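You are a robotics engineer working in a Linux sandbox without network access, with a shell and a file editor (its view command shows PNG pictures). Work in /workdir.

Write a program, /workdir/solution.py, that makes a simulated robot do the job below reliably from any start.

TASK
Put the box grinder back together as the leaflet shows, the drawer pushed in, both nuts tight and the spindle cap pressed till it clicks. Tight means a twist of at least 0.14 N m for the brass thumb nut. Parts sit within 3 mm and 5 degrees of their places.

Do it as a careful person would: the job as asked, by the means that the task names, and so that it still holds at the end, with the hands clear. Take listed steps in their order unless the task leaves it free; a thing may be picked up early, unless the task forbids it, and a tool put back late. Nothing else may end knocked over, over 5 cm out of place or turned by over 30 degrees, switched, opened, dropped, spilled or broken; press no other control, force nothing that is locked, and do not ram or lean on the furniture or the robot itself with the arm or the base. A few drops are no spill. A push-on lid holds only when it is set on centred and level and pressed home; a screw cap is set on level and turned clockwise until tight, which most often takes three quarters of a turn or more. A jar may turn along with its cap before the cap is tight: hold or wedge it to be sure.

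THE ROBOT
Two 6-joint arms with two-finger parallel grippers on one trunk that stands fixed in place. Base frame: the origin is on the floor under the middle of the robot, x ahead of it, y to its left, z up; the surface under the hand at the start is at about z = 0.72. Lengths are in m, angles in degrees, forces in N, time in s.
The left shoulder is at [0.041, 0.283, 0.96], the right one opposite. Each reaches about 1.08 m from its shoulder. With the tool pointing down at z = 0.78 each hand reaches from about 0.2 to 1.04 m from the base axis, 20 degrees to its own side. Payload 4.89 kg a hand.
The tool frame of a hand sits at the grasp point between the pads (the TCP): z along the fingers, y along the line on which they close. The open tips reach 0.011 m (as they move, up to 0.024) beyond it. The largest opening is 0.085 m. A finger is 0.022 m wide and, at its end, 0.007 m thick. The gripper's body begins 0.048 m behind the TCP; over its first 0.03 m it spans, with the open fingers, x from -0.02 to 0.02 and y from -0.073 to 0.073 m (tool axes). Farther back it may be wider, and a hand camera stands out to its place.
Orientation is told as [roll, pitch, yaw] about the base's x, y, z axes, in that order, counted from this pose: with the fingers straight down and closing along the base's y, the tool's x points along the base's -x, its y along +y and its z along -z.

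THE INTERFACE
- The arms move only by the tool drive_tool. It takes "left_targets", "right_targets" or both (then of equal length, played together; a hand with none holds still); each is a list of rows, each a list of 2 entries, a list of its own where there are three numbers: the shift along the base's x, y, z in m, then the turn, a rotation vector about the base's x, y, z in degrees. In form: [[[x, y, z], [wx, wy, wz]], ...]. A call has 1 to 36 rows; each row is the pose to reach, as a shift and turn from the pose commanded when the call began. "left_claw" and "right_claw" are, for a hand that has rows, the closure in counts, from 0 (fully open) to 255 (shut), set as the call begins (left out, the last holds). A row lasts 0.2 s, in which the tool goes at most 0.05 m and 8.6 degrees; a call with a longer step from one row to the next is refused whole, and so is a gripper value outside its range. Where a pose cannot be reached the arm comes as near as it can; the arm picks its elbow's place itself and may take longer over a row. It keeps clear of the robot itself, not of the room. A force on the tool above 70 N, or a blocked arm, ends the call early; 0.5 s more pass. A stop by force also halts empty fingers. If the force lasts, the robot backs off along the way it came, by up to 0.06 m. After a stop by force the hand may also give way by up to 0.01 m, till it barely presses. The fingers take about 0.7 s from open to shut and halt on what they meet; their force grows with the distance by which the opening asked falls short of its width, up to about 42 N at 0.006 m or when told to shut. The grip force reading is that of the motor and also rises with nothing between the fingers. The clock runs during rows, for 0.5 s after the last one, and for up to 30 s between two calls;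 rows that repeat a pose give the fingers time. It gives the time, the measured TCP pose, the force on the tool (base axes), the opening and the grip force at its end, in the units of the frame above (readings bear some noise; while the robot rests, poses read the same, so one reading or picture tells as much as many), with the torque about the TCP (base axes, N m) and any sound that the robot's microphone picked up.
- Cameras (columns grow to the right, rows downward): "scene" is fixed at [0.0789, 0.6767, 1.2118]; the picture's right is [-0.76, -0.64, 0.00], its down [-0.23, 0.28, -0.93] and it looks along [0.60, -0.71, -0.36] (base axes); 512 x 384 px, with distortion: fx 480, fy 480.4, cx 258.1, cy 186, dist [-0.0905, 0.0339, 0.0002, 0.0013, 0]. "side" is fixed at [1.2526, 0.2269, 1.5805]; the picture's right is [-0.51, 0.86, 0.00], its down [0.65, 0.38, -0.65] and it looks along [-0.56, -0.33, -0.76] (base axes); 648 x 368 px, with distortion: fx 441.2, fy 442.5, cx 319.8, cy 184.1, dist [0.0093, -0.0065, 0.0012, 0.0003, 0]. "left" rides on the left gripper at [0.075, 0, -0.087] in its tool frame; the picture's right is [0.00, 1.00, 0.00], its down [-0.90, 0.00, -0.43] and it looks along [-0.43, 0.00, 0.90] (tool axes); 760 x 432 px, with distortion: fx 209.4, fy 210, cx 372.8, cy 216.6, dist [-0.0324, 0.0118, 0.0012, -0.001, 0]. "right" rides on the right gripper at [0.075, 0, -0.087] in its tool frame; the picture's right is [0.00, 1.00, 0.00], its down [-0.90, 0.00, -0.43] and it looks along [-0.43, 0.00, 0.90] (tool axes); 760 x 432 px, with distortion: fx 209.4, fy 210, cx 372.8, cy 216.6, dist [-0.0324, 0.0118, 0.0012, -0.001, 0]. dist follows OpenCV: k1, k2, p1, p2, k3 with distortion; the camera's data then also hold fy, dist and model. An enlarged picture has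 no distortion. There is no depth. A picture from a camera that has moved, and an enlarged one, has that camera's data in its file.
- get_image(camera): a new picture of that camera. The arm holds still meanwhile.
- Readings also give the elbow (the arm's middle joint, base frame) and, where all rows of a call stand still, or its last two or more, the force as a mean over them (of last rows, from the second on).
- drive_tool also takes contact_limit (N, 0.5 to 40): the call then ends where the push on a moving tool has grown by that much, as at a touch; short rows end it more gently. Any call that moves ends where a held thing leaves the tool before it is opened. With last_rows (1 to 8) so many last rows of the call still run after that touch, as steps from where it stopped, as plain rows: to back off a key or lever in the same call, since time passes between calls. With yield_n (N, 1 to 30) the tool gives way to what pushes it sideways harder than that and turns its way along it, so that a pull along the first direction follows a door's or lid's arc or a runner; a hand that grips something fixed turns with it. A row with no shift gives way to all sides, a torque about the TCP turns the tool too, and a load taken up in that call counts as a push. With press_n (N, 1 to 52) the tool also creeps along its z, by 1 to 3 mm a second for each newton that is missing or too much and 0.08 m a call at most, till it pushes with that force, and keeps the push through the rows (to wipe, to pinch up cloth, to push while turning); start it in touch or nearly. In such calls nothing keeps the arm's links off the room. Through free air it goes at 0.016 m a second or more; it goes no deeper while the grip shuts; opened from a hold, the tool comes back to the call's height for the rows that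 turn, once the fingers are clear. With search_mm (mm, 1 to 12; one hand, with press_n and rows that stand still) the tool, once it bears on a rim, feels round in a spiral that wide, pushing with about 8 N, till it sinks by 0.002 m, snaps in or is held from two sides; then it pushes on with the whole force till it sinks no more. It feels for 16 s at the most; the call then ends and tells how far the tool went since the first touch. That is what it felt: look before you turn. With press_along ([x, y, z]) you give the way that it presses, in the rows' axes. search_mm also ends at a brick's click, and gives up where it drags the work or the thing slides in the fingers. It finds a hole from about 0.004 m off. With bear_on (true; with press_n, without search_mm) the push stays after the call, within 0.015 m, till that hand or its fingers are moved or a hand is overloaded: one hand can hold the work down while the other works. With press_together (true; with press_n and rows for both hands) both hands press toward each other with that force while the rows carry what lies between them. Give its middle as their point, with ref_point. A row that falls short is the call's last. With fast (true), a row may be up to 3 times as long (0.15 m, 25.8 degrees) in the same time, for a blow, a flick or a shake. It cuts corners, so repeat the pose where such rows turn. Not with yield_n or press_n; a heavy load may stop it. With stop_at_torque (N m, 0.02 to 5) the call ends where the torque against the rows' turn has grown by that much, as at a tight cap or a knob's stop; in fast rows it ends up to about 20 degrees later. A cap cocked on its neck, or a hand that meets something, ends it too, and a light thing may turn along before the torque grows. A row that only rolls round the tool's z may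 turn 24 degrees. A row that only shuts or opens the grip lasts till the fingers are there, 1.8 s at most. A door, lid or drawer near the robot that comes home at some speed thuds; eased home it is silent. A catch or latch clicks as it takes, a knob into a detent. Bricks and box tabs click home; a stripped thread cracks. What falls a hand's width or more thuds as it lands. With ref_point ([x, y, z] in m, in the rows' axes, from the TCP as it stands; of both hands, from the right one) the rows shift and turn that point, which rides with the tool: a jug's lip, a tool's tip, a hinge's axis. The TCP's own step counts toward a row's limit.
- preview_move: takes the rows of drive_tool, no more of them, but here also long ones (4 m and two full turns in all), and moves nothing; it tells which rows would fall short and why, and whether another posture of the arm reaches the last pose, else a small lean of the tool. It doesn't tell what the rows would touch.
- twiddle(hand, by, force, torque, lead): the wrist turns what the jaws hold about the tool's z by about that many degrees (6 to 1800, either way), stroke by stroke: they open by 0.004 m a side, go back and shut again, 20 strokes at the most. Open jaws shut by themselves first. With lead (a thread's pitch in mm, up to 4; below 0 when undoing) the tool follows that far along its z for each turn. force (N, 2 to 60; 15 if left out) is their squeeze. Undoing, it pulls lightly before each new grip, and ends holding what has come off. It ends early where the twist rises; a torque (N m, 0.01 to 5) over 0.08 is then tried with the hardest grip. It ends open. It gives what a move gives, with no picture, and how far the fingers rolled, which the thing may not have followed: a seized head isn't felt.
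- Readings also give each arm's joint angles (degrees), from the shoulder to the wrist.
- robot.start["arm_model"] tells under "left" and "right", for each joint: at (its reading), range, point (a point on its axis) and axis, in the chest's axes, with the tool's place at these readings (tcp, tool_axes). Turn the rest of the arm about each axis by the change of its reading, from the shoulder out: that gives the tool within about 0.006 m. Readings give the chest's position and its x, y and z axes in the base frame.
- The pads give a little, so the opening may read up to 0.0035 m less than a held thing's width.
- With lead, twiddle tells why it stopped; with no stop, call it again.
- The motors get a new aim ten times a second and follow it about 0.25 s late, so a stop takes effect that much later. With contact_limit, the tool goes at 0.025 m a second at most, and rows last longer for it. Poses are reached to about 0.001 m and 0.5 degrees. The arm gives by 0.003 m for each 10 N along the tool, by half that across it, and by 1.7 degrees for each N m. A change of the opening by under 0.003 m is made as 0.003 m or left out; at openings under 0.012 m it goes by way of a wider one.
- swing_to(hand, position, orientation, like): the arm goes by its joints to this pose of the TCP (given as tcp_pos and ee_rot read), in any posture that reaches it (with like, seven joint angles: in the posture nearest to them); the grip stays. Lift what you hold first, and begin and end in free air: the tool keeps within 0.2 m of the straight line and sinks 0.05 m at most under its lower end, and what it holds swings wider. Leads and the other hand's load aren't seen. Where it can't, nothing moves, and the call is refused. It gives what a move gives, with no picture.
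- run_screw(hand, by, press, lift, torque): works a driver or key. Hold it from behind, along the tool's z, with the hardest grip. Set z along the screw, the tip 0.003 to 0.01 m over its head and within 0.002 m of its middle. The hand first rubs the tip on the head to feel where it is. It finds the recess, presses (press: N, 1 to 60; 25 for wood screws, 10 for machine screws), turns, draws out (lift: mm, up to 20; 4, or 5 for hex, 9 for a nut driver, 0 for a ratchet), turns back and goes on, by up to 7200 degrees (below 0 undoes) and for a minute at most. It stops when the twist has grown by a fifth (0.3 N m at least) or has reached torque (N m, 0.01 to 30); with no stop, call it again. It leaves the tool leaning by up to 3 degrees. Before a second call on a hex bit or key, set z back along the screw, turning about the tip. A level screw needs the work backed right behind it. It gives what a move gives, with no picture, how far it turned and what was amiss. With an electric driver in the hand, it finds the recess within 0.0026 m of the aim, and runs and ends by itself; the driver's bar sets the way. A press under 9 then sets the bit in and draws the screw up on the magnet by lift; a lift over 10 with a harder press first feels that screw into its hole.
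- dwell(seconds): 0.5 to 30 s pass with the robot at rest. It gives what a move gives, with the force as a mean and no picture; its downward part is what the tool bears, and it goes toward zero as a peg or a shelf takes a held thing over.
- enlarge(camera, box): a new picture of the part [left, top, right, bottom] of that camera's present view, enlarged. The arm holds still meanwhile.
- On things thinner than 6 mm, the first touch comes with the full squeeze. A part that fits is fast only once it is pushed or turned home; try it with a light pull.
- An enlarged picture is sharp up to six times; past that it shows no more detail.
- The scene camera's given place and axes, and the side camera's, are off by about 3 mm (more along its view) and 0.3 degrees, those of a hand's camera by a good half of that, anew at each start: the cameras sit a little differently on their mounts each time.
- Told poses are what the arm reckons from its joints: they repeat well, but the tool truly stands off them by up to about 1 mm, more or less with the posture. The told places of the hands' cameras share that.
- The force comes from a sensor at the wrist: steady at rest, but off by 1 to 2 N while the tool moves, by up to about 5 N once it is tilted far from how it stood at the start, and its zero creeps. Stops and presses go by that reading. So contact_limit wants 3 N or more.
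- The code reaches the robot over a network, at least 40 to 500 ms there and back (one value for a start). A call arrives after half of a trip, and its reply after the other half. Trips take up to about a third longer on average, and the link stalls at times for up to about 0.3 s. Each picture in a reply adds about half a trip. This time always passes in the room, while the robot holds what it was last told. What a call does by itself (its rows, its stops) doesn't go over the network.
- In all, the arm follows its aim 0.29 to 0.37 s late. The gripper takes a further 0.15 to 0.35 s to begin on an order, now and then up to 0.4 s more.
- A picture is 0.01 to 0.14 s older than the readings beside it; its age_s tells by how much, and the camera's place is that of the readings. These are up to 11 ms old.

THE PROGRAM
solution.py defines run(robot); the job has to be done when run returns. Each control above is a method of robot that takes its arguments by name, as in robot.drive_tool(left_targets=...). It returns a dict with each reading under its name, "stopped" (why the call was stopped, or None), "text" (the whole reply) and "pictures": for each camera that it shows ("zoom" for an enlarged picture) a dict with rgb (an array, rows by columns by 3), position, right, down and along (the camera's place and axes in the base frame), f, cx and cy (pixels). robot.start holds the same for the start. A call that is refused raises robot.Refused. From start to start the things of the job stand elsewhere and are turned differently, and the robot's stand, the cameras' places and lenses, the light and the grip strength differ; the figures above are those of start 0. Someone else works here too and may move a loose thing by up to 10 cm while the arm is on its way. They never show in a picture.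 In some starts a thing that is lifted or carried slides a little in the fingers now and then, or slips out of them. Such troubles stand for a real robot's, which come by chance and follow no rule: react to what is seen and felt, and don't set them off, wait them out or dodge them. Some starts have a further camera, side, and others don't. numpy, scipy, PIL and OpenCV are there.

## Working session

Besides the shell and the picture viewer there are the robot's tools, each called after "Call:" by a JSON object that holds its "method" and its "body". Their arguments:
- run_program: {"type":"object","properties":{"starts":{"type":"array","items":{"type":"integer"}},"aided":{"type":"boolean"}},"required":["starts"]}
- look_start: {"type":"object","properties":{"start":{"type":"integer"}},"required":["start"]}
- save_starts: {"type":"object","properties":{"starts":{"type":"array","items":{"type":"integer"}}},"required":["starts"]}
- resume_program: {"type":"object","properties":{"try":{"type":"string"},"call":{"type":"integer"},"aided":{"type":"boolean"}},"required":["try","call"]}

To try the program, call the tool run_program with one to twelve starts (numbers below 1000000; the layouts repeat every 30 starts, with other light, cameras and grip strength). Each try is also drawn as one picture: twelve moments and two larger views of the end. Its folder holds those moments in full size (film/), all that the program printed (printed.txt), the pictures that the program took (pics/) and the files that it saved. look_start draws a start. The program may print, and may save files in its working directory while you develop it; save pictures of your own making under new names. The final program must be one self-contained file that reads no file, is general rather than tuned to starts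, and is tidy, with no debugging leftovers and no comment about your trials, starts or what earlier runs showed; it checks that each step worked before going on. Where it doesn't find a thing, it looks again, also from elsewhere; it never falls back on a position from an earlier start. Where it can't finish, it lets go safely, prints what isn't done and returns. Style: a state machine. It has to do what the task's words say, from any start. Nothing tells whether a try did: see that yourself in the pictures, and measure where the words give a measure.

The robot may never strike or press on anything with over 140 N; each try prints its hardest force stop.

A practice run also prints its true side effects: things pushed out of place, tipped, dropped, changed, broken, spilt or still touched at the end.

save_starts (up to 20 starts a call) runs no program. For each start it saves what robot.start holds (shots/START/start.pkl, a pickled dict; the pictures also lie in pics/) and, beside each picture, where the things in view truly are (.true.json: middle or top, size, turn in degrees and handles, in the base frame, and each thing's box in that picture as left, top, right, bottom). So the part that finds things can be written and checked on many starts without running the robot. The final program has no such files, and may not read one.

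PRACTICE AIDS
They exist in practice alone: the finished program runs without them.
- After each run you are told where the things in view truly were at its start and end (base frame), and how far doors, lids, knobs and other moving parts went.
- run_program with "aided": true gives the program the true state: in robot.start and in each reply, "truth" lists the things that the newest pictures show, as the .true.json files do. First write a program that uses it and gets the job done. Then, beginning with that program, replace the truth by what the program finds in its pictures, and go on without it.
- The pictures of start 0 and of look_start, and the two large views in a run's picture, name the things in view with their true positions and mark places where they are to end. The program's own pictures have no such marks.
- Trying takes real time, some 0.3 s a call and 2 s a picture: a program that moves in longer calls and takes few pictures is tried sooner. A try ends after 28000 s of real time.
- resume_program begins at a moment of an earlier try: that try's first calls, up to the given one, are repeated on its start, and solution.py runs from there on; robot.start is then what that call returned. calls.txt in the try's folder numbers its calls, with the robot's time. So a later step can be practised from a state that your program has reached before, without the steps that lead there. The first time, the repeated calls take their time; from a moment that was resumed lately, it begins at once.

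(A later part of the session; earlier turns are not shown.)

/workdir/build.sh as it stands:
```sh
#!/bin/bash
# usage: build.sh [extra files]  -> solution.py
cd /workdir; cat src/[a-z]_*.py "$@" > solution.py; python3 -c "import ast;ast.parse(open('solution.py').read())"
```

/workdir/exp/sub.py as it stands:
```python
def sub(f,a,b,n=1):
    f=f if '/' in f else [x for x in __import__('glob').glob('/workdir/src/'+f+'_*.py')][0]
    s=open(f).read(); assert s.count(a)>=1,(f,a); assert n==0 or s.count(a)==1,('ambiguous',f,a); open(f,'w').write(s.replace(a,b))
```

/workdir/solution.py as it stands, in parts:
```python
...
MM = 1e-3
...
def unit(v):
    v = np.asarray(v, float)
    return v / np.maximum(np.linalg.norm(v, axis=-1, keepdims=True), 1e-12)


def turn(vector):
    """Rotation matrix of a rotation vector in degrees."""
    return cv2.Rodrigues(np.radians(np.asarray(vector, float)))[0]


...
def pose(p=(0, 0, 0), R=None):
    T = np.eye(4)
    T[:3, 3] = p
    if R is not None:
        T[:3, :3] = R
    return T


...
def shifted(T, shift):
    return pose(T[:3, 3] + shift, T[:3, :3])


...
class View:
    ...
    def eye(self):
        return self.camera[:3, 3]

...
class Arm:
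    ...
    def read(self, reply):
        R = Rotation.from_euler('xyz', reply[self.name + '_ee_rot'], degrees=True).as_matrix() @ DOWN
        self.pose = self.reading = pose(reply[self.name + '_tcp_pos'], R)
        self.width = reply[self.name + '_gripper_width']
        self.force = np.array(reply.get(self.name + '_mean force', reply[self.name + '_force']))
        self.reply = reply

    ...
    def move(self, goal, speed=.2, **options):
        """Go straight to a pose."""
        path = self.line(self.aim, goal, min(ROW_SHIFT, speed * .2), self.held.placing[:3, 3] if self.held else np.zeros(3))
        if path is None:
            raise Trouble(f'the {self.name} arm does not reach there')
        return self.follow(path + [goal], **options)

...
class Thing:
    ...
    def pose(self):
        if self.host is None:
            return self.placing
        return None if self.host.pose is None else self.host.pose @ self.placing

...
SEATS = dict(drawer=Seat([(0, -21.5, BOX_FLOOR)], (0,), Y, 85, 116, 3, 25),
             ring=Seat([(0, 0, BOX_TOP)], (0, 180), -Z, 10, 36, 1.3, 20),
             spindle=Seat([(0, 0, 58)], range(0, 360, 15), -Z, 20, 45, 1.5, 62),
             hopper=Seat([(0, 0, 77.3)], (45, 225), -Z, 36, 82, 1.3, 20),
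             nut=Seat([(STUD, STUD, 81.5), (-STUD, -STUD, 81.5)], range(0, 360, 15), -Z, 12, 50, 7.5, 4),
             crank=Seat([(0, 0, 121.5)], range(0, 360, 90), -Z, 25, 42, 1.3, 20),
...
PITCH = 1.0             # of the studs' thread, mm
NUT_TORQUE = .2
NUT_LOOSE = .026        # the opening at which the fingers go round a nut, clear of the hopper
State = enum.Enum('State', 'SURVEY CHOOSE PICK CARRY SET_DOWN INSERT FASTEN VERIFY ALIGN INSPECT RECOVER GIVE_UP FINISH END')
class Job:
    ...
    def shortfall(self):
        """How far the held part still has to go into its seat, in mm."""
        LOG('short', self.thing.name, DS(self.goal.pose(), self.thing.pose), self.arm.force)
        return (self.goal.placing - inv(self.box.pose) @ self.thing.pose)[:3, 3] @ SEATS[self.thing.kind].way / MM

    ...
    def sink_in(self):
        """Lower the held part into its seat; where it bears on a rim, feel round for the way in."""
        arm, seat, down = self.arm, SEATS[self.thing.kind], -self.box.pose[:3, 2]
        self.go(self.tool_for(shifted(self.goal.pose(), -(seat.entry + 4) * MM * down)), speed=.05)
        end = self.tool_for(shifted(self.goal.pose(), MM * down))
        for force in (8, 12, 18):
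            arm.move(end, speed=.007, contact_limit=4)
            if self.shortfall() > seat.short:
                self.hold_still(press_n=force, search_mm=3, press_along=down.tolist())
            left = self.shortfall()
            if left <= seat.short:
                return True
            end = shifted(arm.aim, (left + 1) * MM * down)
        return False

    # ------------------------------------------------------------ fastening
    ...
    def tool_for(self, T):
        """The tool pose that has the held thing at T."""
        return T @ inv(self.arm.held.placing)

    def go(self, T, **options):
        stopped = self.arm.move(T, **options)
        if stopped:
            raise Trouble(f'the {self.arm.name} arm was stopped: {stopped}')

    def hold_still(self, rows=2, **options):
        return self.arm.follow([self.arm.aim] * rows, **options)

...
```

```bash
cd /workdir && cat exp/x_ring.py; cat v/t3.py; python3 v/t3.py 021 | head -70; ls runs | tail -20; df -h . | tail -1; nproc
```

```text
_ins=Job.insert
def insert(self):
    if self.thing.kind!='ring': return _ins(self)
    _SNAP[_CALLS[0]]=snapshot(self,'insert')
    arm,thing=self.arm,self.thing; n=arm.name
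    self.lookout.recheck(arm, self.box, (.4, .4, .3, .15, .15, .3)); self.lookout.check_grip(arm)
    S=self.goal.pose(); P=thing.placing
    def tool(x,y,z,a,yaw): return S@pose(np.array([x,y,10+z])*MM,turn(yaw*Z)@turn(a*Y))@inv(P)
    def attempt(ex,ey,yaw,s,a=6):
        way=[(-1,6,a),(-1,1,a),(0,-1,a),(0,-3,a*.7),(0,-6,0),(0,-9,0)] if s else [(0,4,0),(0,-9,0)]
        Ts=[tool(ex+s*x,ey,z,s*t,yaw) for x,z,t in way]
        arm.follow(arm.line(arm.aim,Ts[0],.01,P[:3,3])+[Ts[0]])
        path=[T for p,q in itertools.pairwise(Ts) for T in arm.line(p,q,.0011,P[:3,3])]
        st=arm.follow(path+path[-1:],contact_limit=6)
        Q=inv(S)@arm.pose@P
        LOG('XX',(ex,ey,yaw,s),'at',Q[:3,3]*1e3,'r',turn_of(Q).round(1),'F',(S[:3,:3].T@arm.force).round(1),'STOP' if st else 'ok',round(arm.width*1e3,1))
        arm.move(shifted(arm.aim,.016*Z),speed=.03)
    for e in ((0,0,0),(.6,0,0),(-.6,0,0),(0,.6,0),(0,-.6,0)): attempt(*e,0)
    for s in (1,-1):
        for e in ((0,0,0),(.7,0,0),(-.7,0,0),(0,.7,0),(0,-.7,0),(0,0,1),(0,0,-1)): attempt(*e,s)
    arm.move(self.tool_for(self.goal.pose(1))); self.lookout.recheck(arm, self.box); self.lookout.check_grip(arm)
    return State.END
Job.insert=insert
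import re,pickle,numpy as np,glob,sys,collections
R=collections.defaultdict(list)
for d in sorted(glob.glob(f'runs/{sys.argv[1]}_*')):
    L=pickle.load(open(d+'/log.pkl','rb')); cur=None
    for l in open(d+'/log.txt'):
        if '## ' in l: cur=None
        if '## insert' in l: cur=[]; R[l.split()[-1]].append((d[-2:],cur))
        m=re.match(r'\[\d+s c\d+ v(\d+)\] short .* d\[([^]]*)\]',l)
        if m and cur is not None:
            v=np.array(m[2].split(),float); T=L['views'][int(m[1])-1]['tool']; x=T[:2,0]/np.linalg.norm(T[:2,0]); y=T[:2,1]/np.linalg.norm(T[:2,1])
            e=(round(v[:2]@x,1),round(v[:2]@y,1),round(v[2],1))
            if not cur or cur[-1]!=e: cur.append(e)
for k,v in R.items():
    if k in('drawer',): continue
    print(k,' '.join(s+':'+'>'.join('%.1f,%.1f,%.0f'%e for e in (c if len(c)<3 else [c[0],c[-1]])) for s,c in v if c))
ring 30:-0.4,-0.2,10>1.1,0.1,0 32:-0.3,0.4,0 34:-0.2,-0.4,10>-1.2,0.3,-1 35:-0.3,0.3,10>-0.5,-2.8,-1 37:-0.4,-0.1,0 38:-0.2,-0.0,10>-3.3,6.4,9 38:-0.0,0.1,10>-7.2,8.8,9 38:0.6,0.1,10>1.7,1.1,-2 39:0.1,-0.1,10>-1.0,0.2,-0 49:-0.0,-0.5,10>-0.7,-6.9,9 49:-0.0,-0.5,10>2.3,-1.5,9 49:-0.4,0.2,10>-1.0,-0.5,1 53:-0.1,-0.3,10>3.6,-2.1,-2
spindle 30:-0.5,0.3,0 32:-0.3,-0.1,0 34:-0.3,0.1,-0 35:0.4,-0.0,0 37:0.1,-0.2,1 38:-0.8,-0.2,1 39:-0.6,-0.2,-0 49:-0.1,0.4,0 53:-0.4,0.2,0
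hopper 30:-0.4,-0.4,-0 32:0.0,0.1,10>0.5,-0.4,-0 34:-0.3,-0.5,10>-0.1,-0.2,-0 35:-0.4,0.0,0 37:0.0,0.6,0 38:-0.3,-0.1,0 39:-0.3,0.9,10>-0.1,-0.5,0 49:0.1,-0.4,1 53:-0.0,-0.2,0
nut 30:-0.2,-0.2,7 30:-0.2,0.3,7 32:0.3,0.3,7 32:-0.1,-0.3,6 34:-0.2,0.2,7 34:-0.0,0.0,6 35:0.1,-0.0,6 35:-0.0,0.1,7 37:-0.2,0.2,7 37:-0.0,0.1,7 38:0.4,-0.0,7 38:0.4,0.2,6 39:0.3,0.3,7 39:-0.3,0.2,7 49:-0.0,-0.2,7 49:-0.3,0.3,8>-0.6,0.4,7 53:-0.3,-0.4,10>-1.5,-0.6,5 53:0.0,-0.1,7
crank 30:-0.7,-0.0,-0 32:-0.4,-0.3,14>-0.3,-0.1,-0 34:0.4,0.1,8>0.1,0.3,0 35:0.4,-0.6,24>0.1,1.6,-0 37:-0.1,-0.2,-0 38:-0.1,0.2,-0 39:0.1,0.2,-0 49:0.3,-0.1,15>0.1,-0.6,14 49:0.1,0.5,23>-0.2,-0.3,14 49:0.3,0.3,23>-0.6,-1.3,14 49:0.3,0.2,-0 49:0.5,-0.1,-1 49:0.8,-0.1,14>0.6,0.2,-1 49:0.2,0.1,-0 49:0.7,0.3,-0 49:0.7,0.2,-1 49:-0.1,0.4,-1 49:0.3,0.5,-1 53:0.3,0.2,14>1.5,-0.4,0
cap 30:-0.1,0.1,3 32:-0.3,-0.1,3 34:-0.2,0.5,11>1.0,-0.3,3 35:0.2,0.3,9>1.9,-1.4,4 37:-0.2,0.5,10>-0.6,-1.5,2 38:-0.2,-0.1,10>-1.2,-0.3,3 39:0.2,0.4,2 53:0.2,-0.2,3
019_start53
020_start38
021_start30
021_start32
021_start34
021_start35
021_start37
021_start38
021_start39
021_start49
021_start53
022_start38
023_start38
024_start32
025_start32
026_start32
027_start30
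027_start38
027_start49
027_start53
/dev/vda        252G  3.5G   78G   5% /
2
```

```bash
cd /workdir && for s in 30 38 49 53; do echo == $s; grep -E "XX|grip ring" runs/027_start$s/log.txt | head -9 | cut -c1-170; done
```

```text
== 30
[186s c94 v39]   grip ring [0.91, 0.91, 0.91] d[-0.32  0.06  0.25] r[-0.11 -0.04 -0.  ] w38.2
[193s c99 v42]   grip ring [0.88, 0.88, 0.88] d[ 0.02 -0.02  0.04] r[0.06 0.04 0.01] w38.2
[198s c101 v42] XX (0, 0, 0, 0) at [0.53 0.2  9.42] r [-0.1  0.2 -0.1] F [-0.2  0.2 -0. ] STOP 38.2
[205s c104 v42] XX (0.6, 0, 0, 0) at [0.78 0.49 1.72] r [ 0.4 -0.3  0.4] F [-1.   0.3 -0.2] ok 38.2
[211s c107 v42] XX (-0.6, 0, 0, 0) at [-0.5   0.    9.82] r [-0.   0.3 -0.1] F [-0.7  0.5  1.2] STOP 38.2
[216s c110 v42] XX (0, 0.6, 0, 0) at [-0.61  0.18  9.92] r [ 0.1 -0.1 -0.1] F [-0.2  0.5  1.3] STOP 38.2
[222s c113 v42] XX (0, -0.6, 0, 0) at [ 0.28 -0.75  9.92] r [-0.  -0.2 -0.1] F [-0.5  0.8  1.5] STOP 38.2
[229s c116 v42] XX (0, 0, 0, 1) at [1.1  0.19 7.96] r [0.2 2.  0.3] F [ 0.2 -0.6 -0. ] STOP 38.2
[236s c119 v42] XX (0.7, 0, 0, 1) at [1.32 0.24 0.73] r [-0.1 -0.3 -0. ] F [-0.   0.5  0.4] ok 38.2
== 38
[192s c90 v37]   grip ring [0.89, 0.89, 0.9] d[-0.06  0.02  0.4 ] r[ 0.08 -0.39  0.03] w38.4
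[198s c95 v40]   grip ring [0.92, 0.93, 0.93] d[ 0.   -0.02  0.04] r[0.05 0.14 0.04] w38.4
[204s c97 v40] XX (0, 0, 0, 0) at [-0.21 -0.16  9.56] r [0.  0.2 0.2] F [1.  0.2 0.7] STOP 38.4
[211s c100 v40] XX (0.6, 0, 0, 0) at [0.61 0.51 1.46] r [-0.3 -0.2 -0.4] F [ 0.3  0.2 -0.6] ok 38.4
[217s c103 v40] XX (-0.6, 0, 0, 0) at [-0.16  0.02  9.76] r [0.2 0.1 0.1] F [0.7 0.4 0.9] STOP 38.4
[223s c106 v40] XX (0, 0.6, 0, 0) at [-0.14  0.23  9.56] r [-0.2 -0.2 -0.4] F [0.4 0.6 0.7] STOP 38.4
[229s c109 v40] XX (0, -0.6, 0, 0) at [ 0.06 -1.   10.36] r [0.2 0.1 0.1] F [0.4 0.4 0.7] STOP 38.4
[236s c112 v40] XX (0, 0, 0, 1) at [-0.06  0.47  8.59] r [0.1 2.  0.1] F [ 1.  -0.8  0.5] STOP 38.4
[244s c115 v40] XX (0.7, 0, 0, 1) at [0.7  0.29 1.06] r [0.2 0.2 0.1] F [ 0.1  0.3 -0.3] ok 38.4
== 49
[199s c99 v41]   grip ring [0.97, 0.97, 0.97] d[0.36 0.11 0.14] r[-0.05  0.02 -0.09] w38.5
[204s c104 v44]   grip ring [0.91, 0.9, 0.91] d[ 0.01  0.02 -0.02] r[-0.04 -0.03  0.03] w38.5
[211s c106 v44] XX (0, 0, 0, 0) at [0.18 0.2  1.32] r [ 0.1 -0.2 -0. ] F [ 0.9 -0.3  0.8] ok 38.5
[217s c109 v44] XX (0.6, 0, 0, 0) at [0.49 0.24 0.91] r [ 0.2  0.2 -0. ] F [ 0.5 -1.  -0. ] ok 38.5
[222s c112 v44] XX (-0.6, 0, 0, 0) at [-0.68  0.07 10.73] r [ 0.   0.3 -0.1] F [0.6 0.1 1.8] STOP 38.5
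[227s c115 v44] XX (0, 0.6, 0, 0) at [ 0.01  0.99 10.92] r [-0.  -0.2  0.4] F [ 1.2 -0.   2.1] STOP 38.5
[232s c118 v44] XX (0, -0.6, 0, 0) at [ 0.27 -1.34 10.82] r [-0.2 -0.1 -0.1] F [1.  0.2 1.8] STOP 38.5
[240s c121 v44] XX (0, 0, 0, 1) at [-0.12  0.63  0.72] r [ 0.1  0.1 -0.1] F [ 1.  -0.4  0.7] ok 38.5
[245s c124 v44] XX (0.7, 0, 0, 1) at [ 0.6   0.11 10.13] r [ 0.   5.8 -0.1] F [-1.8  1.1  0.5] STOP 38.5
== 53
[241s c129 v50]   grip ring [0.82, 0.82, 0.82] d[-0.25 -0.05  0.19] r[-0.06 -0.52 -0.34] w38.4
[248s c134 v53]   grip ring [0.85, 0.85, 0.85] d[ 0.15  0.05 -0.09] r[0.09 0.33 0.15] w38.4
[254s c136 v53] XX (0, 0, 0, 0) at [-0.25  0.    0.83] r [-0.1  0.2  0. ] F [ 0.4  0.2 -0.3] ok 38.4
[260s c139 v53] XX (0.6, 0, 0, 0) at [ 0.71 -0.1   1.04] r [ 0.1 -0.5  0. ] F [ 0.4 -0.  -0.4] ok 38.4
[265s c142 v53] XX (-0.6, 0, 0, 0) at [0.03 0.07 9.83] r [-0.1  0.2  0. ] F [ 0.2 -0.1  0.9] STOP 38.4
[271s c145 v53] XX (0, 0.6, 0, 0) at [-0.11  0.61  9.73] r [0.4 0.  0. ] F [ 0.6 -0.9  0.7] STOP 38.4
[276s c148 v53] XX (0, -0.6, 0, 0) at [ 0.1  -0.9  10.33] r [-0.3 -0.2  0. ] F [ 0.1 -0.3  0.7] STOP 38.4
[283s c151 v53] XX (0, 0, 0, 1) at [-0.28  0.12  1.93] r [0.1 0.2 0.1] F [0.2 0.1 2.9] ok 38.4
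[290s c154 v53] XX (0.7, 0, 0, 1) at [ 0.73 -0.02  1.83] r [-0.1  0.1  0. ] F [-0.1  0.3  2.2] ok 38.4
```

```bash
cd /workdir && cat > v/e1.py <<'EOF'
exec(open('exp/sub.py').read())
sub('i', '''        """Lower the held part into its seat; where it bears on a rim, feel round for the way in."""
        arm, seat, down = self.arm, SEATS[self.thing.kind], -self.box.pose[:3, 2]
        self.go(self.tool_for(shifted(self.goal.pose(), -(seat.entry + 4) * MM * down)), speed=.05)
        end = self.tool_for(shifted(self.goal.pose(), MM * down))
        for force in (8, 12, 18):
            arm.move(end, speed=.007, contact_limit=4)
            if self.shortfall() > seat.short:
                self.hold_still(press_n=force, search_mm=3, press_along=down.tolist())
            left = self.shortfall()
            if left <= seat.short:
                return True
            end = shifted(arm.aim, (left + 1) * MM * down)
        return False
''', '''        """Lower the held part into its seat. Where it bears on a rim, try it a little to all sides, then feel round for the way in."""
        arm, seat, up = self.arm, SEATS[self.thing.kind], self.box.pose[:3, 2] * MM
        home, left = self.tool_for(self.goal.pose()), seat.entry + 2
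        ahead = unit(np.cross(home[:3, 1], up)) * MM        # level, and away from the hand's camera
        for size, way in [(0, 0), (0, 0)] + [(.6, way) for way in range(0, 720, 144)]:
            aim = shifted(home, (RING_AHEAD * (self.thing.kind == 'ring') * np.eye(3) + size * turn(way * Z)) @ ahead)
            self.go(shifted(aim, (left + 2) * up), speed=.05)
            arm.move(shifted(aim, -up), speed=.007, contact_limit=4)
            left = self.shortfall()
            if left <= seat.short:
                return True
        for force in (8, 12, 18):
            self.hold_still(press_n=force, search_mm=3, press_along=unit(-up).tolist())
            if self.shortfall() > seat.short:
                arm.move(shifted(arm.aim, -(self.shortfall() + 1) * up), speed=.007, contact_limit=4)
            if self.shortfall() <= seat.short:
                return True
        return False
''')
sub('i', '''NUT_TORQUE = .2
''', '''RING_AHEAD = .45        # the collar's bore lies this much farther from the camera than the box's edges make it seem, mm
NUT_TORQUE = .2
''')
EOF
python3 v/e1.py && python3 - <<'EOF'
import numpy as np
D=np.diag([-1,1,-1.]); print('ahead',np.cross(D[:,1],[0,0,1]),'tool x',D[:,0])
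EOF
./build.sh exp/dev.py exp/t_job.py && python3 -c "import ast;ast.parse(open('solution.py').read())" && cat tab.txt | cut -c1-200 | head -34
```

```text
ahead [1. 0. 0.] tool x [-1.  0.  0.]
== 0 [0.5929, 0.2095, 1.0252] [0.6623, -0.2488, 1.0388] [0.0002, 0.0, 0.9601] ['scene', 'right', 'left', 'side'] [0.0789 0.6767 1.2118]
   brass thumb nut [0.672, -0.263, 0.736] [0.022, 0.022, 0.014] -78.0 0 [0.729, 0.743] 
   brass thumb nut [0.677, -0.199, 0.736] [0.022, 0.022, 0.014] 132.0 0 [0.729, 0.743] 
   burr ring [0.555, 0.205, 0.735] [0.052, 0.04, 0.02] -66.0 16 [0.717, 0.753] 
   burr spindle [0.878, -0.105, 0.764] [0.024, 0.024, 0.087] 61.0 0 [0.72, 0.807] 
   grey work board [0.715, 0.03, 0.73] [0.62, 0.3, 0.02] -90.0 0 [0.72, 0.74] 
   grinder box [0.677, -0.042, 0.775] [0.124, 0.124, 0.093] -23.0 0 [0.729, 0.822] 
   grinder crank [0.873, -0.304, 0.732] [0.092, 0.022, 0.031] 73.0 79 [0.718, 0.747] 
   grinder hopper [0.775, 0.275, 0.751] [0.158, 0.076, 0.044] 0.0 0 [0.729, 0.773] 
   grounds drawer [0.554, -0.185, 0.749] [0.084, 0.113, 0.045] -88.0 10 [0.717, 0.782] 
   leaflet [0.995, -0.35, 0.853] [0.42, 0.193, 0.265] -90.0 0 [0.72, 0.985] 
   spindle cap [0.784, -0.273, 0.737] [0.018, 0.018, 0.016] 165.0 0 [0.729, 0.744] 
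== 1 [0.5369, 0.161, 1.066] [0.546, -0.2522, 1.0221] [-0.0, 0.0, 0.96] ['scene', 'right', 'left', 'side'] [ 0.042  -0.7981  1.1276]
   brass thumb nut [0.727, -0.292, 0.736] [0.022, 0.022, 0.014] 176.0 0 [0.729, 0.743] 
   brass thumb nut [0.757, -0.232, 0.736] [0.022, 0.022, 0.014] 124.0 0 [0.729, 0.743] 
   burr ring [0.698, 0.229, 0.739] [0.052, 0.04, 0.02] 70.0 0 [0.729, 0.749] 
   burr spindle [0.908, -0.205, 0.772] [0.024, 0.024, 0.087] 37.0 0 [0.729, 0.816] 
   grinder box [0.732, -0.114, 0.775] [0.124, 0.124, 0.093] 172.0 0 [0.729, 0.822] 
   grinder crank [0.796, -0.339, 0.744] [0.092, 0.022, 0.031] 147.0 0 [0.729, 0.76] 
   grinder hopper [0.883, 0.209, 0.751] [0.158, 0.076, 0.044] -1.0 0 [0.729, 0.773] 
   grounds drawer [0.662, 0.035, 0.75] [0.084, 0.113, 0.045] -11.0 9 [0.719, 0.78] 
   spindle cap [0.877, -0.337, 0.737] [0.018, 0.018, 0.016] 86.0 0 [0.729, 0.744] 
== 2 [0.6325, 0.2268, 1.0835] [0.5899, -0.3053, 1.1068] [0.0001, -0.0002, 0.9601] ['scene', 'right', 'left', 'side'] [0.0556 0.5259 1.173 ]
   blue shorts [0.876, 0.383, 0.752] None None None None {'corners': [[1.004, 0.347, 0.74], [0.937, 0.506, 0.73], [0.749, 0.413, 0.728], [0.814, 0.281, 0.747]], 'top_z': 0.831, 'own_corners': [[0.863,
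   brass thumb nut [0.66, -0.357, 0.736] [0.022, 0.022, 0.014] 65.0 0 [0.729, 0.743] 
   brass thumb nut [0.733, -0.387, 0.73] [0.022, 0.022, 0.014] 156.0 47 [0.714, 0.746] 
   burr ring [0.631, 0.083, 0.739] [0.052, 0.04, 0.02] -99.0 0 [0.729, 0.749] 
   burr spindle [0.942, -0.16, 0.764] [0.024, 0.024, 0.087] 156.0 0 [0.72, 0.807] 
   grinder box [0.773, 0.013, 0.775] [0.124, 0.124, 0.093] 173.0 0 [0.729, 0.822] 
   grinder crank [0.871, -0.351, 0.744] [0.092, 0.022, 0.031] -106.0 0 [0.729, 0.76] 
   grinder hopper [0.825, 0.175, 0.751] [0.158, 0.076, 0.044] 0.0 0 [0.729, 0.773] 
   grounds drawer [0.725, -0.219, 0.751] [0.084, 0.113, 0.045] 168.0 0 [0.729, 0.774] 
   spindle cap [0.802, -0.36, 0.737] [0.018, 0.018, 0.016] 143.0 0 [0.729, 0.744] 
== 3 [0.5431, 0.1425, 1.0421] [0.5132, -0.2244, 1.0877] [-0.0001, 0.0001, 0.9599] ['scene', 'right', 'left', 'side'] [0.0763 0.6669 1.0779]
```

Call:
{"method": "run_program", "body": {"starts": [61,63,66,70,71,72,73,74,75,80], "aided": true}}

```text
start 61: the program ran to its end; ended at 1050 s after 522 calls; force stops 0; side effects: none; picture: runs/028_start61/film.png
truly, at the start (base frame, m): grinder box middle [0.732, -0.114, 0.775], turned 172.0 degrees; grounds drawer middle [0.662, 0.035, 0.75], turned -11.0 degrees; burr ring middle [0.698, 0.229, 0.739], turned 70.0 degrees; burr spindle middle [0.908, -0.205, 0.772], turned 37.0 degrees; grinder hopper middle [0.883, 0.209, 0.751], turned -1.0 degrees; grinder crank middle [0.796, -0.339, 0.744], turned 147.0 degrees; brass thumb nut middle [0.757, -0.232, 0.736], turned 124.0 degrees; brass thumb nut middle [0.727, -0.292, 0.736], turned 176.0 degrees; spindle cap middle [0.877, -0.337, 0.737], turned 86.0 degrees; grey work board middle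 [0.82, -0.035, 0.73], turned -91.0 degrees
truly, at the end (base frame, m): grinder box middle [0.732, -0.114, 0.775], turned 171.0 degrees; grounds drawer middle [0.736, -0.092, 0.761], turned 171.0 degrees; burr ring middle [0.732, -0.114, 0.807], turned -9.0 degrees; burr spindle middle [0.732, -0.114, 0.832], turned 36.0 degrees; grinder hopper middle [0.732, -0.114, 0.829], turned 37.0 degrees; grinder crank middle [0.702, -0.136, 0.865], turned -144.0 degrees; brass thumb nut middle [0.787, -0.074, 0.818], turned 84.0 degrees; brass thumb nut middle [0.678, -0.154, 0.818], turned 169.0 degrees; spindle cap middle [0.731, -0.114, 0.874], turned 104.0 degrees; sandwich press switch middle [0.72, -0.759, 0.928], turned to -7.0 degrees (shut -7.0, open 7.0)
truly, parts that move: sandwich press switch turns from -7 (shut) to 7 (open) degrees: -7 at the start, -7 to -7 on the way, -7 at the end; kitchen scale tare button slides from 0 (shut) to 2 (open) mm: -0 at the start, -0 to -0 on the way, -0 at the end
carry: the hopper has slipped out of the fingers
insert: the crank has slid in the fingers
align: the crank does not show on the spindle
align: the crank does not show on the spindle
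align: the crank does not show on the spindle
align: the crank does not show on the spindle
align: the crank does not show on the spindle
align: the crank does not show on the spindle
align: the crank does not show on the spindle
align: the crank does not show on the spindle
align: the crank does not show on the spindle
align: the crank does not show on the spindle
align: the crank does not show on the spindle
align: the crank does not show on the spindle
align: the crank does not show on the spindle
not done: the turn of the crank

start 63: the program ran to its end; ended at 1149 s after 576 calls; force stops 0; side effects: none; picture: runs/028_start63/film.png
truly, at the start (base frame, m): grinder box middle [0.689, -0.013, 0.775], turned 77.0 degrees; grounds drawer middle [0.606, -0.146, 0.749], turned -91.0 degrees; burr ring middle [0.611, 0.133, 0.737], turned 45.0 degrees; burr spindle middle [0.944, 0.024, 0.764], turned 5.0 degrees; grinder hopper middle [0.825, 0.275, 0.751], turned 0.0 degrees; grinder crank middle [0.906, -0.185, 0.744], turned -112.0 degrees; brass thumb nut middle [0.72, -0.337, 0.727], turned 77.0 degrees; brass thumb nut middle [0.807, -0.323, 0.727], turned -179.0 degrees; spindle cap middle [0.864, -0.271, 0.737], turned 142.0 degrees; sandwich press switch middle [0.67, -0.709, 0.928], turned to -7.0 degrees (shut -7.0, open 7.0); blue shorts middle [0.876, 0.483, 0.752], its own corners (two of the hem, then the upper outer ends) [[0.863, 0.437, 0.721], [0.989, 0.449, 0.721], [0.994, 0.557, 0.726], [0.863, 0.583, 0.723]], the middle of its top edge [0.953, 0.508, 0.721], 18% lying open; grey work board middle [0.765, 0.03, 0.73], turned -90.0 degrees
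truly, at the end (base frame, m): grinder box middle [0.696, 0.0, 0.775], turned 3.0 degrees; grounds drawer middle [0.698, -0.022, 0.761], turned 3.0 degrees; burr ring middle [0.696, 0.0, 0.807], turned 3.0 degrees; burr spindle middle [0.696, 0.0, 0.832], turned 72.0 degrees; grinder hopper middle [0.696, 0.0, 0.829], turned 48.0 degrees; grinder crank middle [0.707, 0.036, 0.865], turned 73.0 degrees; brass thumb nut middle [0.65, -0.05, 0.818], turned 80.0 degrees; brass thumb nut middle [0.742, 0.051, 0.818], turned -154.0 degrees; spindle cap middle [0.696, 0.0, 0.874], turned -119.0 degrees; sandwich press switch middle [0.67, -0.709, 0.928], turned to -7.0 degrees (shut -7.0, open 7.0)
truly, parts that move: sandwich press switch turns from -7 (shut) to 7 (open) degrees: -7 at the start, -7 to -7 on the way, -7 at the end; kitchen scale tare button slides from 0 (shut) to 2 (open) mm: -0 at the start, -0 to -0 on the way, -0 at the end; sandwich press plate turns from 0 (shut) to 100 (open) degrees: -0 at the start, -0 to -0 on the way, -0 at the end
align: the crank does not show on the spindle
align: the crank does not show on the spindle
align: the crank does not show on the spindle
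align: the crank does not show on the spindle
align: the crank does not show on the spindle
align: the crank does not show on the spindle
align: the crank does not show on the spindle
align: the crank does not show on the spindle
align: the crank does not show on the spindle
align: the crank does not show on the spindle
align: the crank does not show on the spindle
align: the crank does not show on the spindle
align: the crank does not show on the spindle
align: the crank does not show on the spindle
not done: the turn of the crank

start 66: the program ran to its end; ended at 1136 s after 588 calls; force stops 0; side effects: none; picture: runs/028_start66/film.png
truly, at the start (base frame, m): grinder box middle [0.764, -0.046, 0.775], turned -29.0 degrees; grounds drawer middle [0.604, -0.271, 0.75], turned -123.0 degrees; burr ring middle [0.613, 0.069, 0.737], turned -63.0 degrees; burr spindle middle [0.984, -0.171, 0.728], turned 102.0 degrees; grinder hopper middle [0.825, 0.175, 0.751], turned 0.0 degrees; grinder crank middle [0.88, -0.341, 0.744], turned 73.0 degrees; brass thumb nut middle [0.72, -0.315, 0.736], turned -90.0 degrees; brass thumb nut middle [0.755, -0.297, 0.736], turned -95.0 degrees; spindle cap middle [0.809, -0.417, 0.728], turned -27.0 degrees
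truly, at the end (base frame, m): grinder box middle [0.763, -0.046, 0.775], turned -29.0 degrees; grounds drawer middle [0.752, -0.065, 0.761], turned -29.0 degrees; burr ring middle [0.763, -0.046, 0.807], turned -30.0 degrees; burr spindle middle [0.764, -0.046, 0.832], turned 126.0 degrees; grinder hopper middle [0.764, -0.046, 0.829], turned 15.0 degrees; grinder crank middle [0.786, -0.077, 0.865], turned -54.0 degrees; brass thumb nut middle [0.829, -0.028, 0.818], turned -81.0 degrees; brass thumb nut middle [0.698, -0.064, 0.818], turned -92.0 degrees; spindle cap middle [0.764, -0.047, 0.874], turned 9.0 degrees
truly, parts that move: sandwich press switch turns from -7 (shut) to 7 (open) degrees: -7 at the start, -7 to -7 on the way, -7 at the end
pick: the spindle has slipped out of the fingers
carry: the hopper has slipped out of the fingers
pick: the second nut has slipped out of the fingers
insert: the crank has slid in the fingers
align: the crank does not show on the spindle
align: the crank does not show on the spindle
align: the crank does not show on the spindle
align: the crank does not show on the spindle
align: the crank does not show on the spindle
align: the crank does not show on the spindle
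align: the crank does not show on the spindle
align: the crank does not show on the spindle
align: the crank does not show on the spindle
align: the crank does not show on the spindle
align: the crank does not show on the spindle
align: the crank does not show on the spindle
align: the crank does not show on the spindle
not done: the turn of the crank

start 70: the program ran to its end; ended at 1173 s after 625 calls; force stops 0; side effects: none; picture: runs/028_start70/film.png
truly, at the start (base frame, m): grinder box middle [0.806, -0.065, 0.775], turned 103.0 degrees; grounds drawer middle [0.669, -0.208, 0.751], turned -82.0 degrees; burr ring middle [0.68, -0.095, 0.739], turned -51.0 degrees; burr spindle middle [0.99, 0.026, 0.764], turned -52.0 degrees; grinder hopper middle [0.875, 0.125, 0.751], turned 0.0 degrees; grinder crank middle [0.712, -0.377, 0.744], turned -24.0 degrees; brass thumb nut middle [0.763, -0.49, 0.727], turned -96.0 degrees; brass thumb nut middle [0.845, -0.403, 0.736], turned 117.0 degrees; spindle cap middle [0.873, -0.464, 0.728], turned 153.0 degrees
truly, at the end (base frame, m): grinder box middle [0.776, -0.017, 0.775], turned 42.0 degrees; grounds drawer middle [0.792, -0.034, 0.761], turned 42.0 degrees; burr ring middle [0.776, -0.017, 0.807], turned -136.0 degrees; burr spindle middle [0.775, -0.017, 0.832], turned 105.0 degrees; grinder hopper middle [0.775, -0.017, 0.829], turned 87.0 degrees; grinder crank middle [0.739, -0.027, 0.865], turned -165.0 degrees; brass thumb nut middle [0.773, -0.085, 0.818], turned -28.0 degrees; brass thumb nut middle [0.779, 0.051, 0.818], turned 150.0 degrees; spindle cap middle [0.775, -0.017, 0.874], turned -30.0 degrees
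truly, parts that move: kitchen scale tare button slides from 0 (shut) to 2 (open) mm: -0 at the start, -0 to -0 on the way, -0 at the end; sandwich press switch turns from -7 (shut) to 7 (open) degrees: -7 at the start, -7 to -7 on the way, -7 at the end; sandwich press plate turns from 0 (shut) to 100 (open) degrees: -0 at the start, -0 to -0 on the way, -0 at the end
insert: the ring has slid in the fingers
pick: the hopper is no longer where it was
pick: the second nut has slipped out of the fingers
align: the crank does not show on the spindle
align: the crank does not show on the spindle
align: the crank does not show on the spindle
align: the crank does not show on the spindle
align: the crank does not show on the spindle
align: the crank does not show on the spindle
align: the crank does not show on the spindle
align: the crank does not show on the spindle
align: the crank does not show on the spindle
align: the crank does not show on the spindle
align: the crank does not show on the spindle
align: the crank does not show on the spindle
align: the crank does not show on the spindle
align: the crank does not show on the spindle
not done: the turn of the crank

start 71: the program ran to its end; ended at 1071 s after 530 calls; force stops 0; side effects: none; picture: runs/028_start71/film.png
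truly, at the start (base frame, m): grinder box middle [0.795, 0.03, 0.775], turned -90.0 degrees; grounds drawer middle [0.651, -0.045, 0.749], turned -27.0 degrees; burr ring middle [0.7, 0.227, 0.739], turned 62.0 degrees; burr spindle middle [0.908, -0.126, 0.772], turned -47.0 degrees; grinder hopper middle [0.875, 0.275, 0.751], turned 0.0 degrees; grinder crank middle [0.759, -0.294, 0.741], turned -152.0 degrees; brass thumb nut middle [0.947, -0.346, 0.727], turned -153.0 degrees; brass thumb nut middle [0.685, -0.234, 0.736], turned 38.0 degrees; spindle cap middle [0.853, -0.219, 0.737], turned 38.0 degrees; grey work board middle [0.815, 0.03, 0.73], turned -90.0 degrees
truly, at the end (base frame, m): grinder box middle [0.795, 0.029, 0.775], turned -90.0 degrees; grounds drawer middle [0.773, 0.029, 0.761], turned -90.0 degrees; burr ring middle [0.795, 0.029, 0.807], turned -90.0 degrees; burr spindle middle [0.795, 0.029, 0.832], turned -48.0 degrees; grinder hopper middle [0.795, 0.029, 0.829], turned -45.0 degrees; grinder crank middle [0.768, 0.004, 0.865], turned -138.0 degrees; brass thumb nut middle [0.843, -0.019, 0.818], turned -135.0 degrees; brass thumb nut middle [0.747, 0.077, 0.818], turned 27.0 degrees; spindle cap middle [0.795, 0.029, 0.874], turned 57.0 degrees; sandwich press switch middle [0.72, -0.709, 0.928], turned to -7.0 degrees (shut -7.0, open 7.0)
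truly, parts that move: sandwich press switch turns from -7 (shut) to 7 (open) degrees: -7 at the start, -7 to -7 on the way, -7 at the end; sandwich press plate turns from 0 (shut) to 100 (open) degrees: -0 at the start, -0 to -0 on the way, -0 at the end; kitchen scale tare button slides from 0 (shut) to 2 (open) mm: -0 at the start, -0 to -0 on the way, -0 at the end
align: the crank does not show on the spindle
align: the crank does not show on the spindle
align: the crank does not show on the spindle
align: the crank does not show on the spindle
align: the crank does not show on the spindle
align: the crank does not show on the spindle
align: the crank does not show on the spindle
align: the crank does not show on the spindle
align: the crank does not show on the spindle
align: the crank does not show on the spindle
align: the crank does not show on the spindle
align: the crank does not show on the spindle
align: the crank does not show on the spindle
align: the crank does not show on the spindle
not done: the turn of the crank

start 72: the program ran to its end; ended at 1348 s after 743 calls; force stops 2, the hardest at 106 N; side effects: none; picture: runs/028_start72/film.png
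truly, at the start (base frame, m): grinder box middle [0.766, 0.152, 0.775], turned -89.0 degrees; grounds drawer middle [0.681, -0.027, 0.751], turned 82.0 degrees; burr ring middle [0.642, 0.132, 0.739], turned -78.0 degrees; burr spindle middle [0.97, 0.219, 0.728], turned 110.0 degrees; grinder hopper middle [0.825, 0.325, 0.751], turned 0.0 degrees; grinder crank middle [0.764, -0.282, 0.735], turned 12.0 degrees; brass thumb nut middle [0.635, -0.218, 0.736], turned 176.0 degrees; brass thumb nut middle [0.868, -0.224, 0.736], turned -68.0 degrees; spindle cap middle [0.809, -0.202, 0.737], turned 5.0 degrees; grey work board middle [0.765, 0.08, 0.73], turned -90.0 degrees
truly, at the end (base frame, m): grinder box middle [0.553, 0.263, 0.766], turned -90.0 degrees; grounds drawer middle [0.531, 0.262, 0.752], turned -90.0 degrees; burr ring middle [0.553, 0.262, 0.798], turned -90.0 degrees; burr spindle middle [0.553, 0.262, 0.823], turned -169.0 degrees; grinder hopper middle [0.553, 0.262, 0.82], turned -45.0 degrees; grinder crank middle [0.56, 0.225, 0.856], turned -79.0 degrees; brass thumb nut middle [0.601, 0.214, 0.809], turned 165.0 degrees; brass thumb nut middle [0.505, 0.311, 0.809], turned -29.0 degrees; spindle cap middle [0.553, 0.262, 0.865], turned 34.0 degrees; sandwich press switch middle [0.67, -0.659, 0.928], turned to -7.0 degrees (shut -7.0, open 7.0)
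truly, parts that move: sandwich press switch turns from -7 (shut) to 7 (open) degrees: -7 at the start, -7 to -7 on the way, -7 at the end; sandwich press plate turns from 0 (shut) to 100 (open) degrees: -0 at the start, -0 to -0 on the way, -0 at the end; kitchen scale tare button slides from 0 (shut) to 2 (open) mm: -0 at the start, -0 to -0 on the way, -0 at the end
insert: the drawer does not go in
carry: the right arm was stopped on its way: stopped in row 18 (left hand): the force on the tool passed its limit at 78 N (the readings are from after the stop) (hand on the other arm); the commanded pose is now the measured one
carry: the right arm was stopped on its way: stopped in row 3 (right hand): the force on the tool passed its limit at 106 N (the readings are from after the stop) (hand on the other arm); the commanded pose is now the measured one
carry: the box was no longer where it had been
carry: the hopper has slipped out of the fingers
insert: row 1 steps farther than a row can; nothing moved
insert: row 1 steps farther than a row can; nothing moved
insert: row 1 steps farther than a row can; nothing moved
pick: the second nut is no longer where it was
carry: the crank has slipped out of the fingers
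align: the crank does not show on the spindle
align: the crank does not show on the spindle
align: the crank does not show on the spindle
align: the crank does not show on the spindle
align: the crank does not show on the spindle
align: the crank does not show on the spindle
align: the crank does not show on the spindle
align: the crank does not show on the spindle
align: the crank does not show on the spindle
align: the crank does not show on the spindle
align: the crank does not show on the spindle
not done: the turn of the crank

start 73: the program ran to its end; ended at 1148 s after 672 calls; force stops 0; side effects: none; picture: runs/028_start73/film.png
truly, at the start (base frame, m): grinder box middle [0.879, -0.039, 0.775], turned -161.0 degrees; grounds drawer middle [0.802, -0.215, 0.751], turned -90.0 degrees; burr ring middle [0.805, 0.092, 0.739], turned -13.0 degrees; burr spindle middle [1.02, 0.019, 0.764], turned 148.0 degrees; grinder hopper middle [0.925, 0.175, 0.751], turned 0.0 degrees; grinder crank middle [0.983, -0.297, 0.744], turned -90.0 degrees; brass thumb nut middle [0.874, -0.348, 0.736], turned 116.0 degrees; brass thumb nut middle [0.816, -0.374, 0.736], turned 124.0 degrees; spindle cap middle [0.957, -0.368, 0.737], turned 12.0 degrees
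truly, at the end (base frame, m): grinder box middle [0.795, -0.023, 0.775], turned -101.0 degrees; grounds drawer middle [0.773, -0.019, 0.761], turned -101.0 degrees; burr ring middle [0.795, -0.023, 0.807], turned -101.0 degrees; burr spindle middle [0.795, -0.023, 0.832], turned 137.0 degrees; grinder hopper middle [0.795, -0.023, 0.829], turned -57.0 degrees; grinder crank middle [0.822, -0.049, 0.865], turned -43.0 degrees; brass thumb nut middle [0.757, 0.033, 0.818], turned 91.0 degrees; brass thumb nut middle [0.832, -0.08, 0.818], turned 122.0 degrees; spindle cap middle [0.795, -0.023, 0.874], turned 27.0 degrees
truly, parts that move: sandwich press switch turns from -7 (shut) to 7 (open) degrees: -7 at the start, -7 to -7 on the way, -7 at the end; kitchen scale tare button slides from 0 (shut) to 2 (open) mm: -0 at the start, -0 to -0 on the way, -0 at the end
pick: there is no way to take hold of the cap
pick: there is no way to take hold of the cap
align: the crank does not show on the spindle
align: the crank does not show on the spindle
align: the crank does not show on the spindle
align: the crank does not show on the spindle
align: the crank does not show on the spindle
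align: the crank does not show on the spindle
align: the crank does not show on the spindle
align: the crank does not show on the spindle
align: the crank does not show on the spindle
align: the crank does not show on the spindle
align: the crank does not show on the spindle
align: the crank does not show on the spindle
align: the crank does not show on the spindle
not done: the turn of the crank

start 74: the program ran to its end; ended at 1148 s after 540 calls; force stops 0; side effects: none; picture: runs/028_start74/film.png
truly, at the start (base frame, m): grinder box middle [0.72, 0.051, 0.775], turned 88.0 degrees; grounds drawer middle [0.661, -0.179, 0.751], turned -10.0 degrees; burr ring middle [0.666, 0.179, 0.739], turned -135.0 degrees; burr spindle middle [0.866, -0.084, 0.772], turned 103.0 degrees; grinder hopper middle [0.806, 0.229, 0.751], turned 0.0 degrees; grinder crank middle [0.883, -0.324, 0.744], turned -72.0 degrees; brass thumb nut middle [0.663, -0.292, 0.736], turned 40.0 degrees; brass thumb nut middle [0.793, -0.377, 0.727], turned 175.0 degrees; spindle cap middle [0.826, -0.309, 0.737], turned -128.0 degrees; grey work board middle [0.748, -0.016, 0.73], turned -90.0 degrees
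truly, at the end (base frame, m): grinder box middle [0.679, 0.014, 0.775], turned 89.0 degrees; grounds drawer middle [0.701, 0.013, 0.761], turned 89.0 degrees; burr ring middle [0.678, 0.014, 0.807], turned -91.0 degrees; burr spindle middle [0.679, 0.014, 0.832], turned 125.0 degrees; grinder hopper middle [0.679, 0.014, 0.829], turned -46.0 degrees; grinder crank middle [0.71, 0.035, 0.865], turned 35.0 degrees; brass thumb nut middle [0.632, 0.063, 0.818], turned 41.0 degrees; brass thumb nut middle [0.726, -0.035, 0.818], turned 178.0 degrees; spindle cap middle [0.679, 0.014, 0.874], turned -111.0 degrees; sandwich press switch middle [0.67, -0.759, 0.928], turned to -7.0 degrees (shut -7.0, open 7.0)
truly, parts that move: sandwich press switch turns from -7 (shut) to 7 (open) degrees: -7 at the start, -7 to -7 on the way, -7 at the end; kitchen scale tare button slides from 0 (shut) to 2 (open) mm: -0 at the start, -0 to -0 on the way, -0 at the end
align: the crank does not show on the spindle
align: the crank does not show on the spindle
align: the crank does not show on the spindle
align: the crank does not show on the spindle
align: the crank does not show on the spindle
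align: the crank does not show on the spindle
align: the crank does not show on the spindle
align: the crank does not show on the spindle
align: the crank does not show on the spindle
align: the crank does not show on the spindle
align: the crank does not show on the spindle
align: the crank does not show on the spindle
align: the crank does not show on the spindle
align: the crank does not show on the spindle
not done: the turn of the crank

start 75: the program ran to its end; ended at 464 s after 280 calls; force stops 0; side effects: none; picture: runs/028_start75/film.png
truly, at the start (base frame, m): grinder box middle [0.678, 0.117, 0.775], turned 97.0 degrees; grounds drawer middle [0.692, -0.046, 0.751], turned 3.0 degrees; burr ring middle [0.642, 0.361, 0.739], turned -133.0 degrees; burr spindle middle [0.76, 0.26, 0.772], turned -112.0 degrees; grinder hopper middle [0.777, 0.337, 0.751], turned 1.0 degrees; grinder crank middle [0.836, -0.183, 0.744], turned 97.0 degrees; brass thumb nut middle [0.628, -0.179, 0.736], turned -51.0 degrees; brass thumb nut middle [0.668, -0.237, 0.731], turned -5.0 degrees; spindle cap middle [0.775, -0.185, 0.737], turned -103.0 degrees; blue shorts middle [0.826, 0.533, 0.752], its own corners (two of the hem, then the upper outer ends) [[0.813, 0.487, 0.721], [0.939, 0.499, 0.721], [0.945, 0.607, 0.726], [0.813, 0.633, 0.723]], the middle of its top edge [0.903, 0.558, 0.721], 18% lying open
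truly, at the end (base frame, m): grinder box middle [0.655, 0.12, 0.775], turned 7.0 degrees; grounds drawer middle [0.658, 0.097, 0.761], turned 7.0 degrees; burr ring middle [0.655, 0.119, 0.807], turned -172.0 degrees; burr spindle middle [0.655, 0.119, 0.832], turned -115.0 degrees; grinder hopper middle [0.655, 0.118, 0.829], turned 38.0 degrees; grinder crank middle [0.836, -0.183, 0.744], turned 97.0 degrees; brass thumb nut middle [0.628, -0.179, 0.736], turned -51.0 degrees; brass thumb nut middle [0.668, -0.237, 0.731], turned -5.0 degrees; spindle cap middle [0.775, -0.185, 0.737], turned -103.0 degrees; sandwich press switch middle [0.62, -0.659, 0.928], turned to -7.0 degrees (shut -7.0, open 7.0); sandwich press plate middle [0.73, -0.773, 0.993], turned to -0.0 degrees (shut 0.0, open 100.0)
truly, parts that move: sandwich press switch turns from -7 (shut) to 7 (open) degrees: -7 at the start, -7 to -7 on the way, -7 at the end; sandwich press plate turns from 0 (shut) to 100 (open) degrees: -0 at the start, -0 to -0 on the way, -0 at the end; kitchen scale tare button slides from 0 (shut) to 2 (open) mm: -0 at the start, -0 to -0 on the way, -0 at the end
verify: the hopper does not show on the box
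choose: the hopper was not found
not done: hopper, first nut, second nut, crank, cap, the turn of the crank

start 80: the program ran to its end; ended at 1124 s after 609 calls; force stops 0; side effects: none; picture: runs/028_start80/film.png
truly, at the start (base frame, m): grinder box middle [0.677, -0.01, 0.775], turned 179.0 degrees; grounds drawer middle [0.648, -0.169, 0.751], turned -43.0 degrees; burr ring middle [0.665, 0.249, 0.735], turned 15.0 degrees; burr spindle middle [0.969, -0.132, 0.728], turned 87.0 degrees; grinder hopper middle [0.825, 0.175, 0.751], turned 0.0 degrees; grinder crank middle [0.938, -0.326, 0.73], turned -98.0 degrees; brass thumb nut middle [0.843, -0.461, 0.727], turned 155.0 degrees; brass thumb nut middle [0.624, -0.342, 0.736], turned 20.0 degrees; spindle cap middle [0.863, -0.344, 0.737], turned 2.0 degrees
truly, at the end (base frame, m): grinder box middle [0.677, -0.01, 0.775], turned 178.0 degrees; grounds drawer middle [0.677, 0.013, 0.761], turned 178.0 degrees; burr ring middle [0.677, -0.01, 0.807], turned -2.0 degrees; burr spindle middle [0.677, -0.01, 0.832], turned 89.0 degrees; grinder hopper middle [0.677, -0.01, 0.829], turned 44.0 degrees; grinder crank middle [0.64, -0.009, 0.865], turned 179.0 degrees; brass thumb nut middle [0.627, -0.057, 0.818], turned 166.0 degrees; brass thumb nut middle [0.726, 0.037, 0.818], turned 45.0 degrees; spindle cap middle [0.677, -0.01, 0.874], turned 61.0 degrees
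truly, parts that move: sandwich press switch turns from -7 (shut) to 7 (open) degrees: -7 at the start, -7 to -7 on the way, -7 at the end; green mailer tuck flap turns from 90 (shut) to 0 (open) degrees: -0 at the start, -0 to -0 on the way, -0 at the end; sandwich press plate turns from 0 (shut) to 100 (open) degrees: -0 at the start, -0 to -0 on the way, -0 at the end
carry: the spindle has slipped out of the fingers
carry: the hopper has slipped out of the fingers
carry: the crank has slipped out of the fingers
insert: the crank has slid in the fingers
align: the crank does not show on the spindle
align: the crank does not show on the spindle
align: the crank does not show on the spindle
align: the crank does not show on the spindle
align: the crank does not show on the spindle
align: the crank does not show on the spindle
align: the crank does not show on the spindle
align: the crank does not show on the spindle
align: the crank does not show on the spindle
not done: the turn of the crank
```

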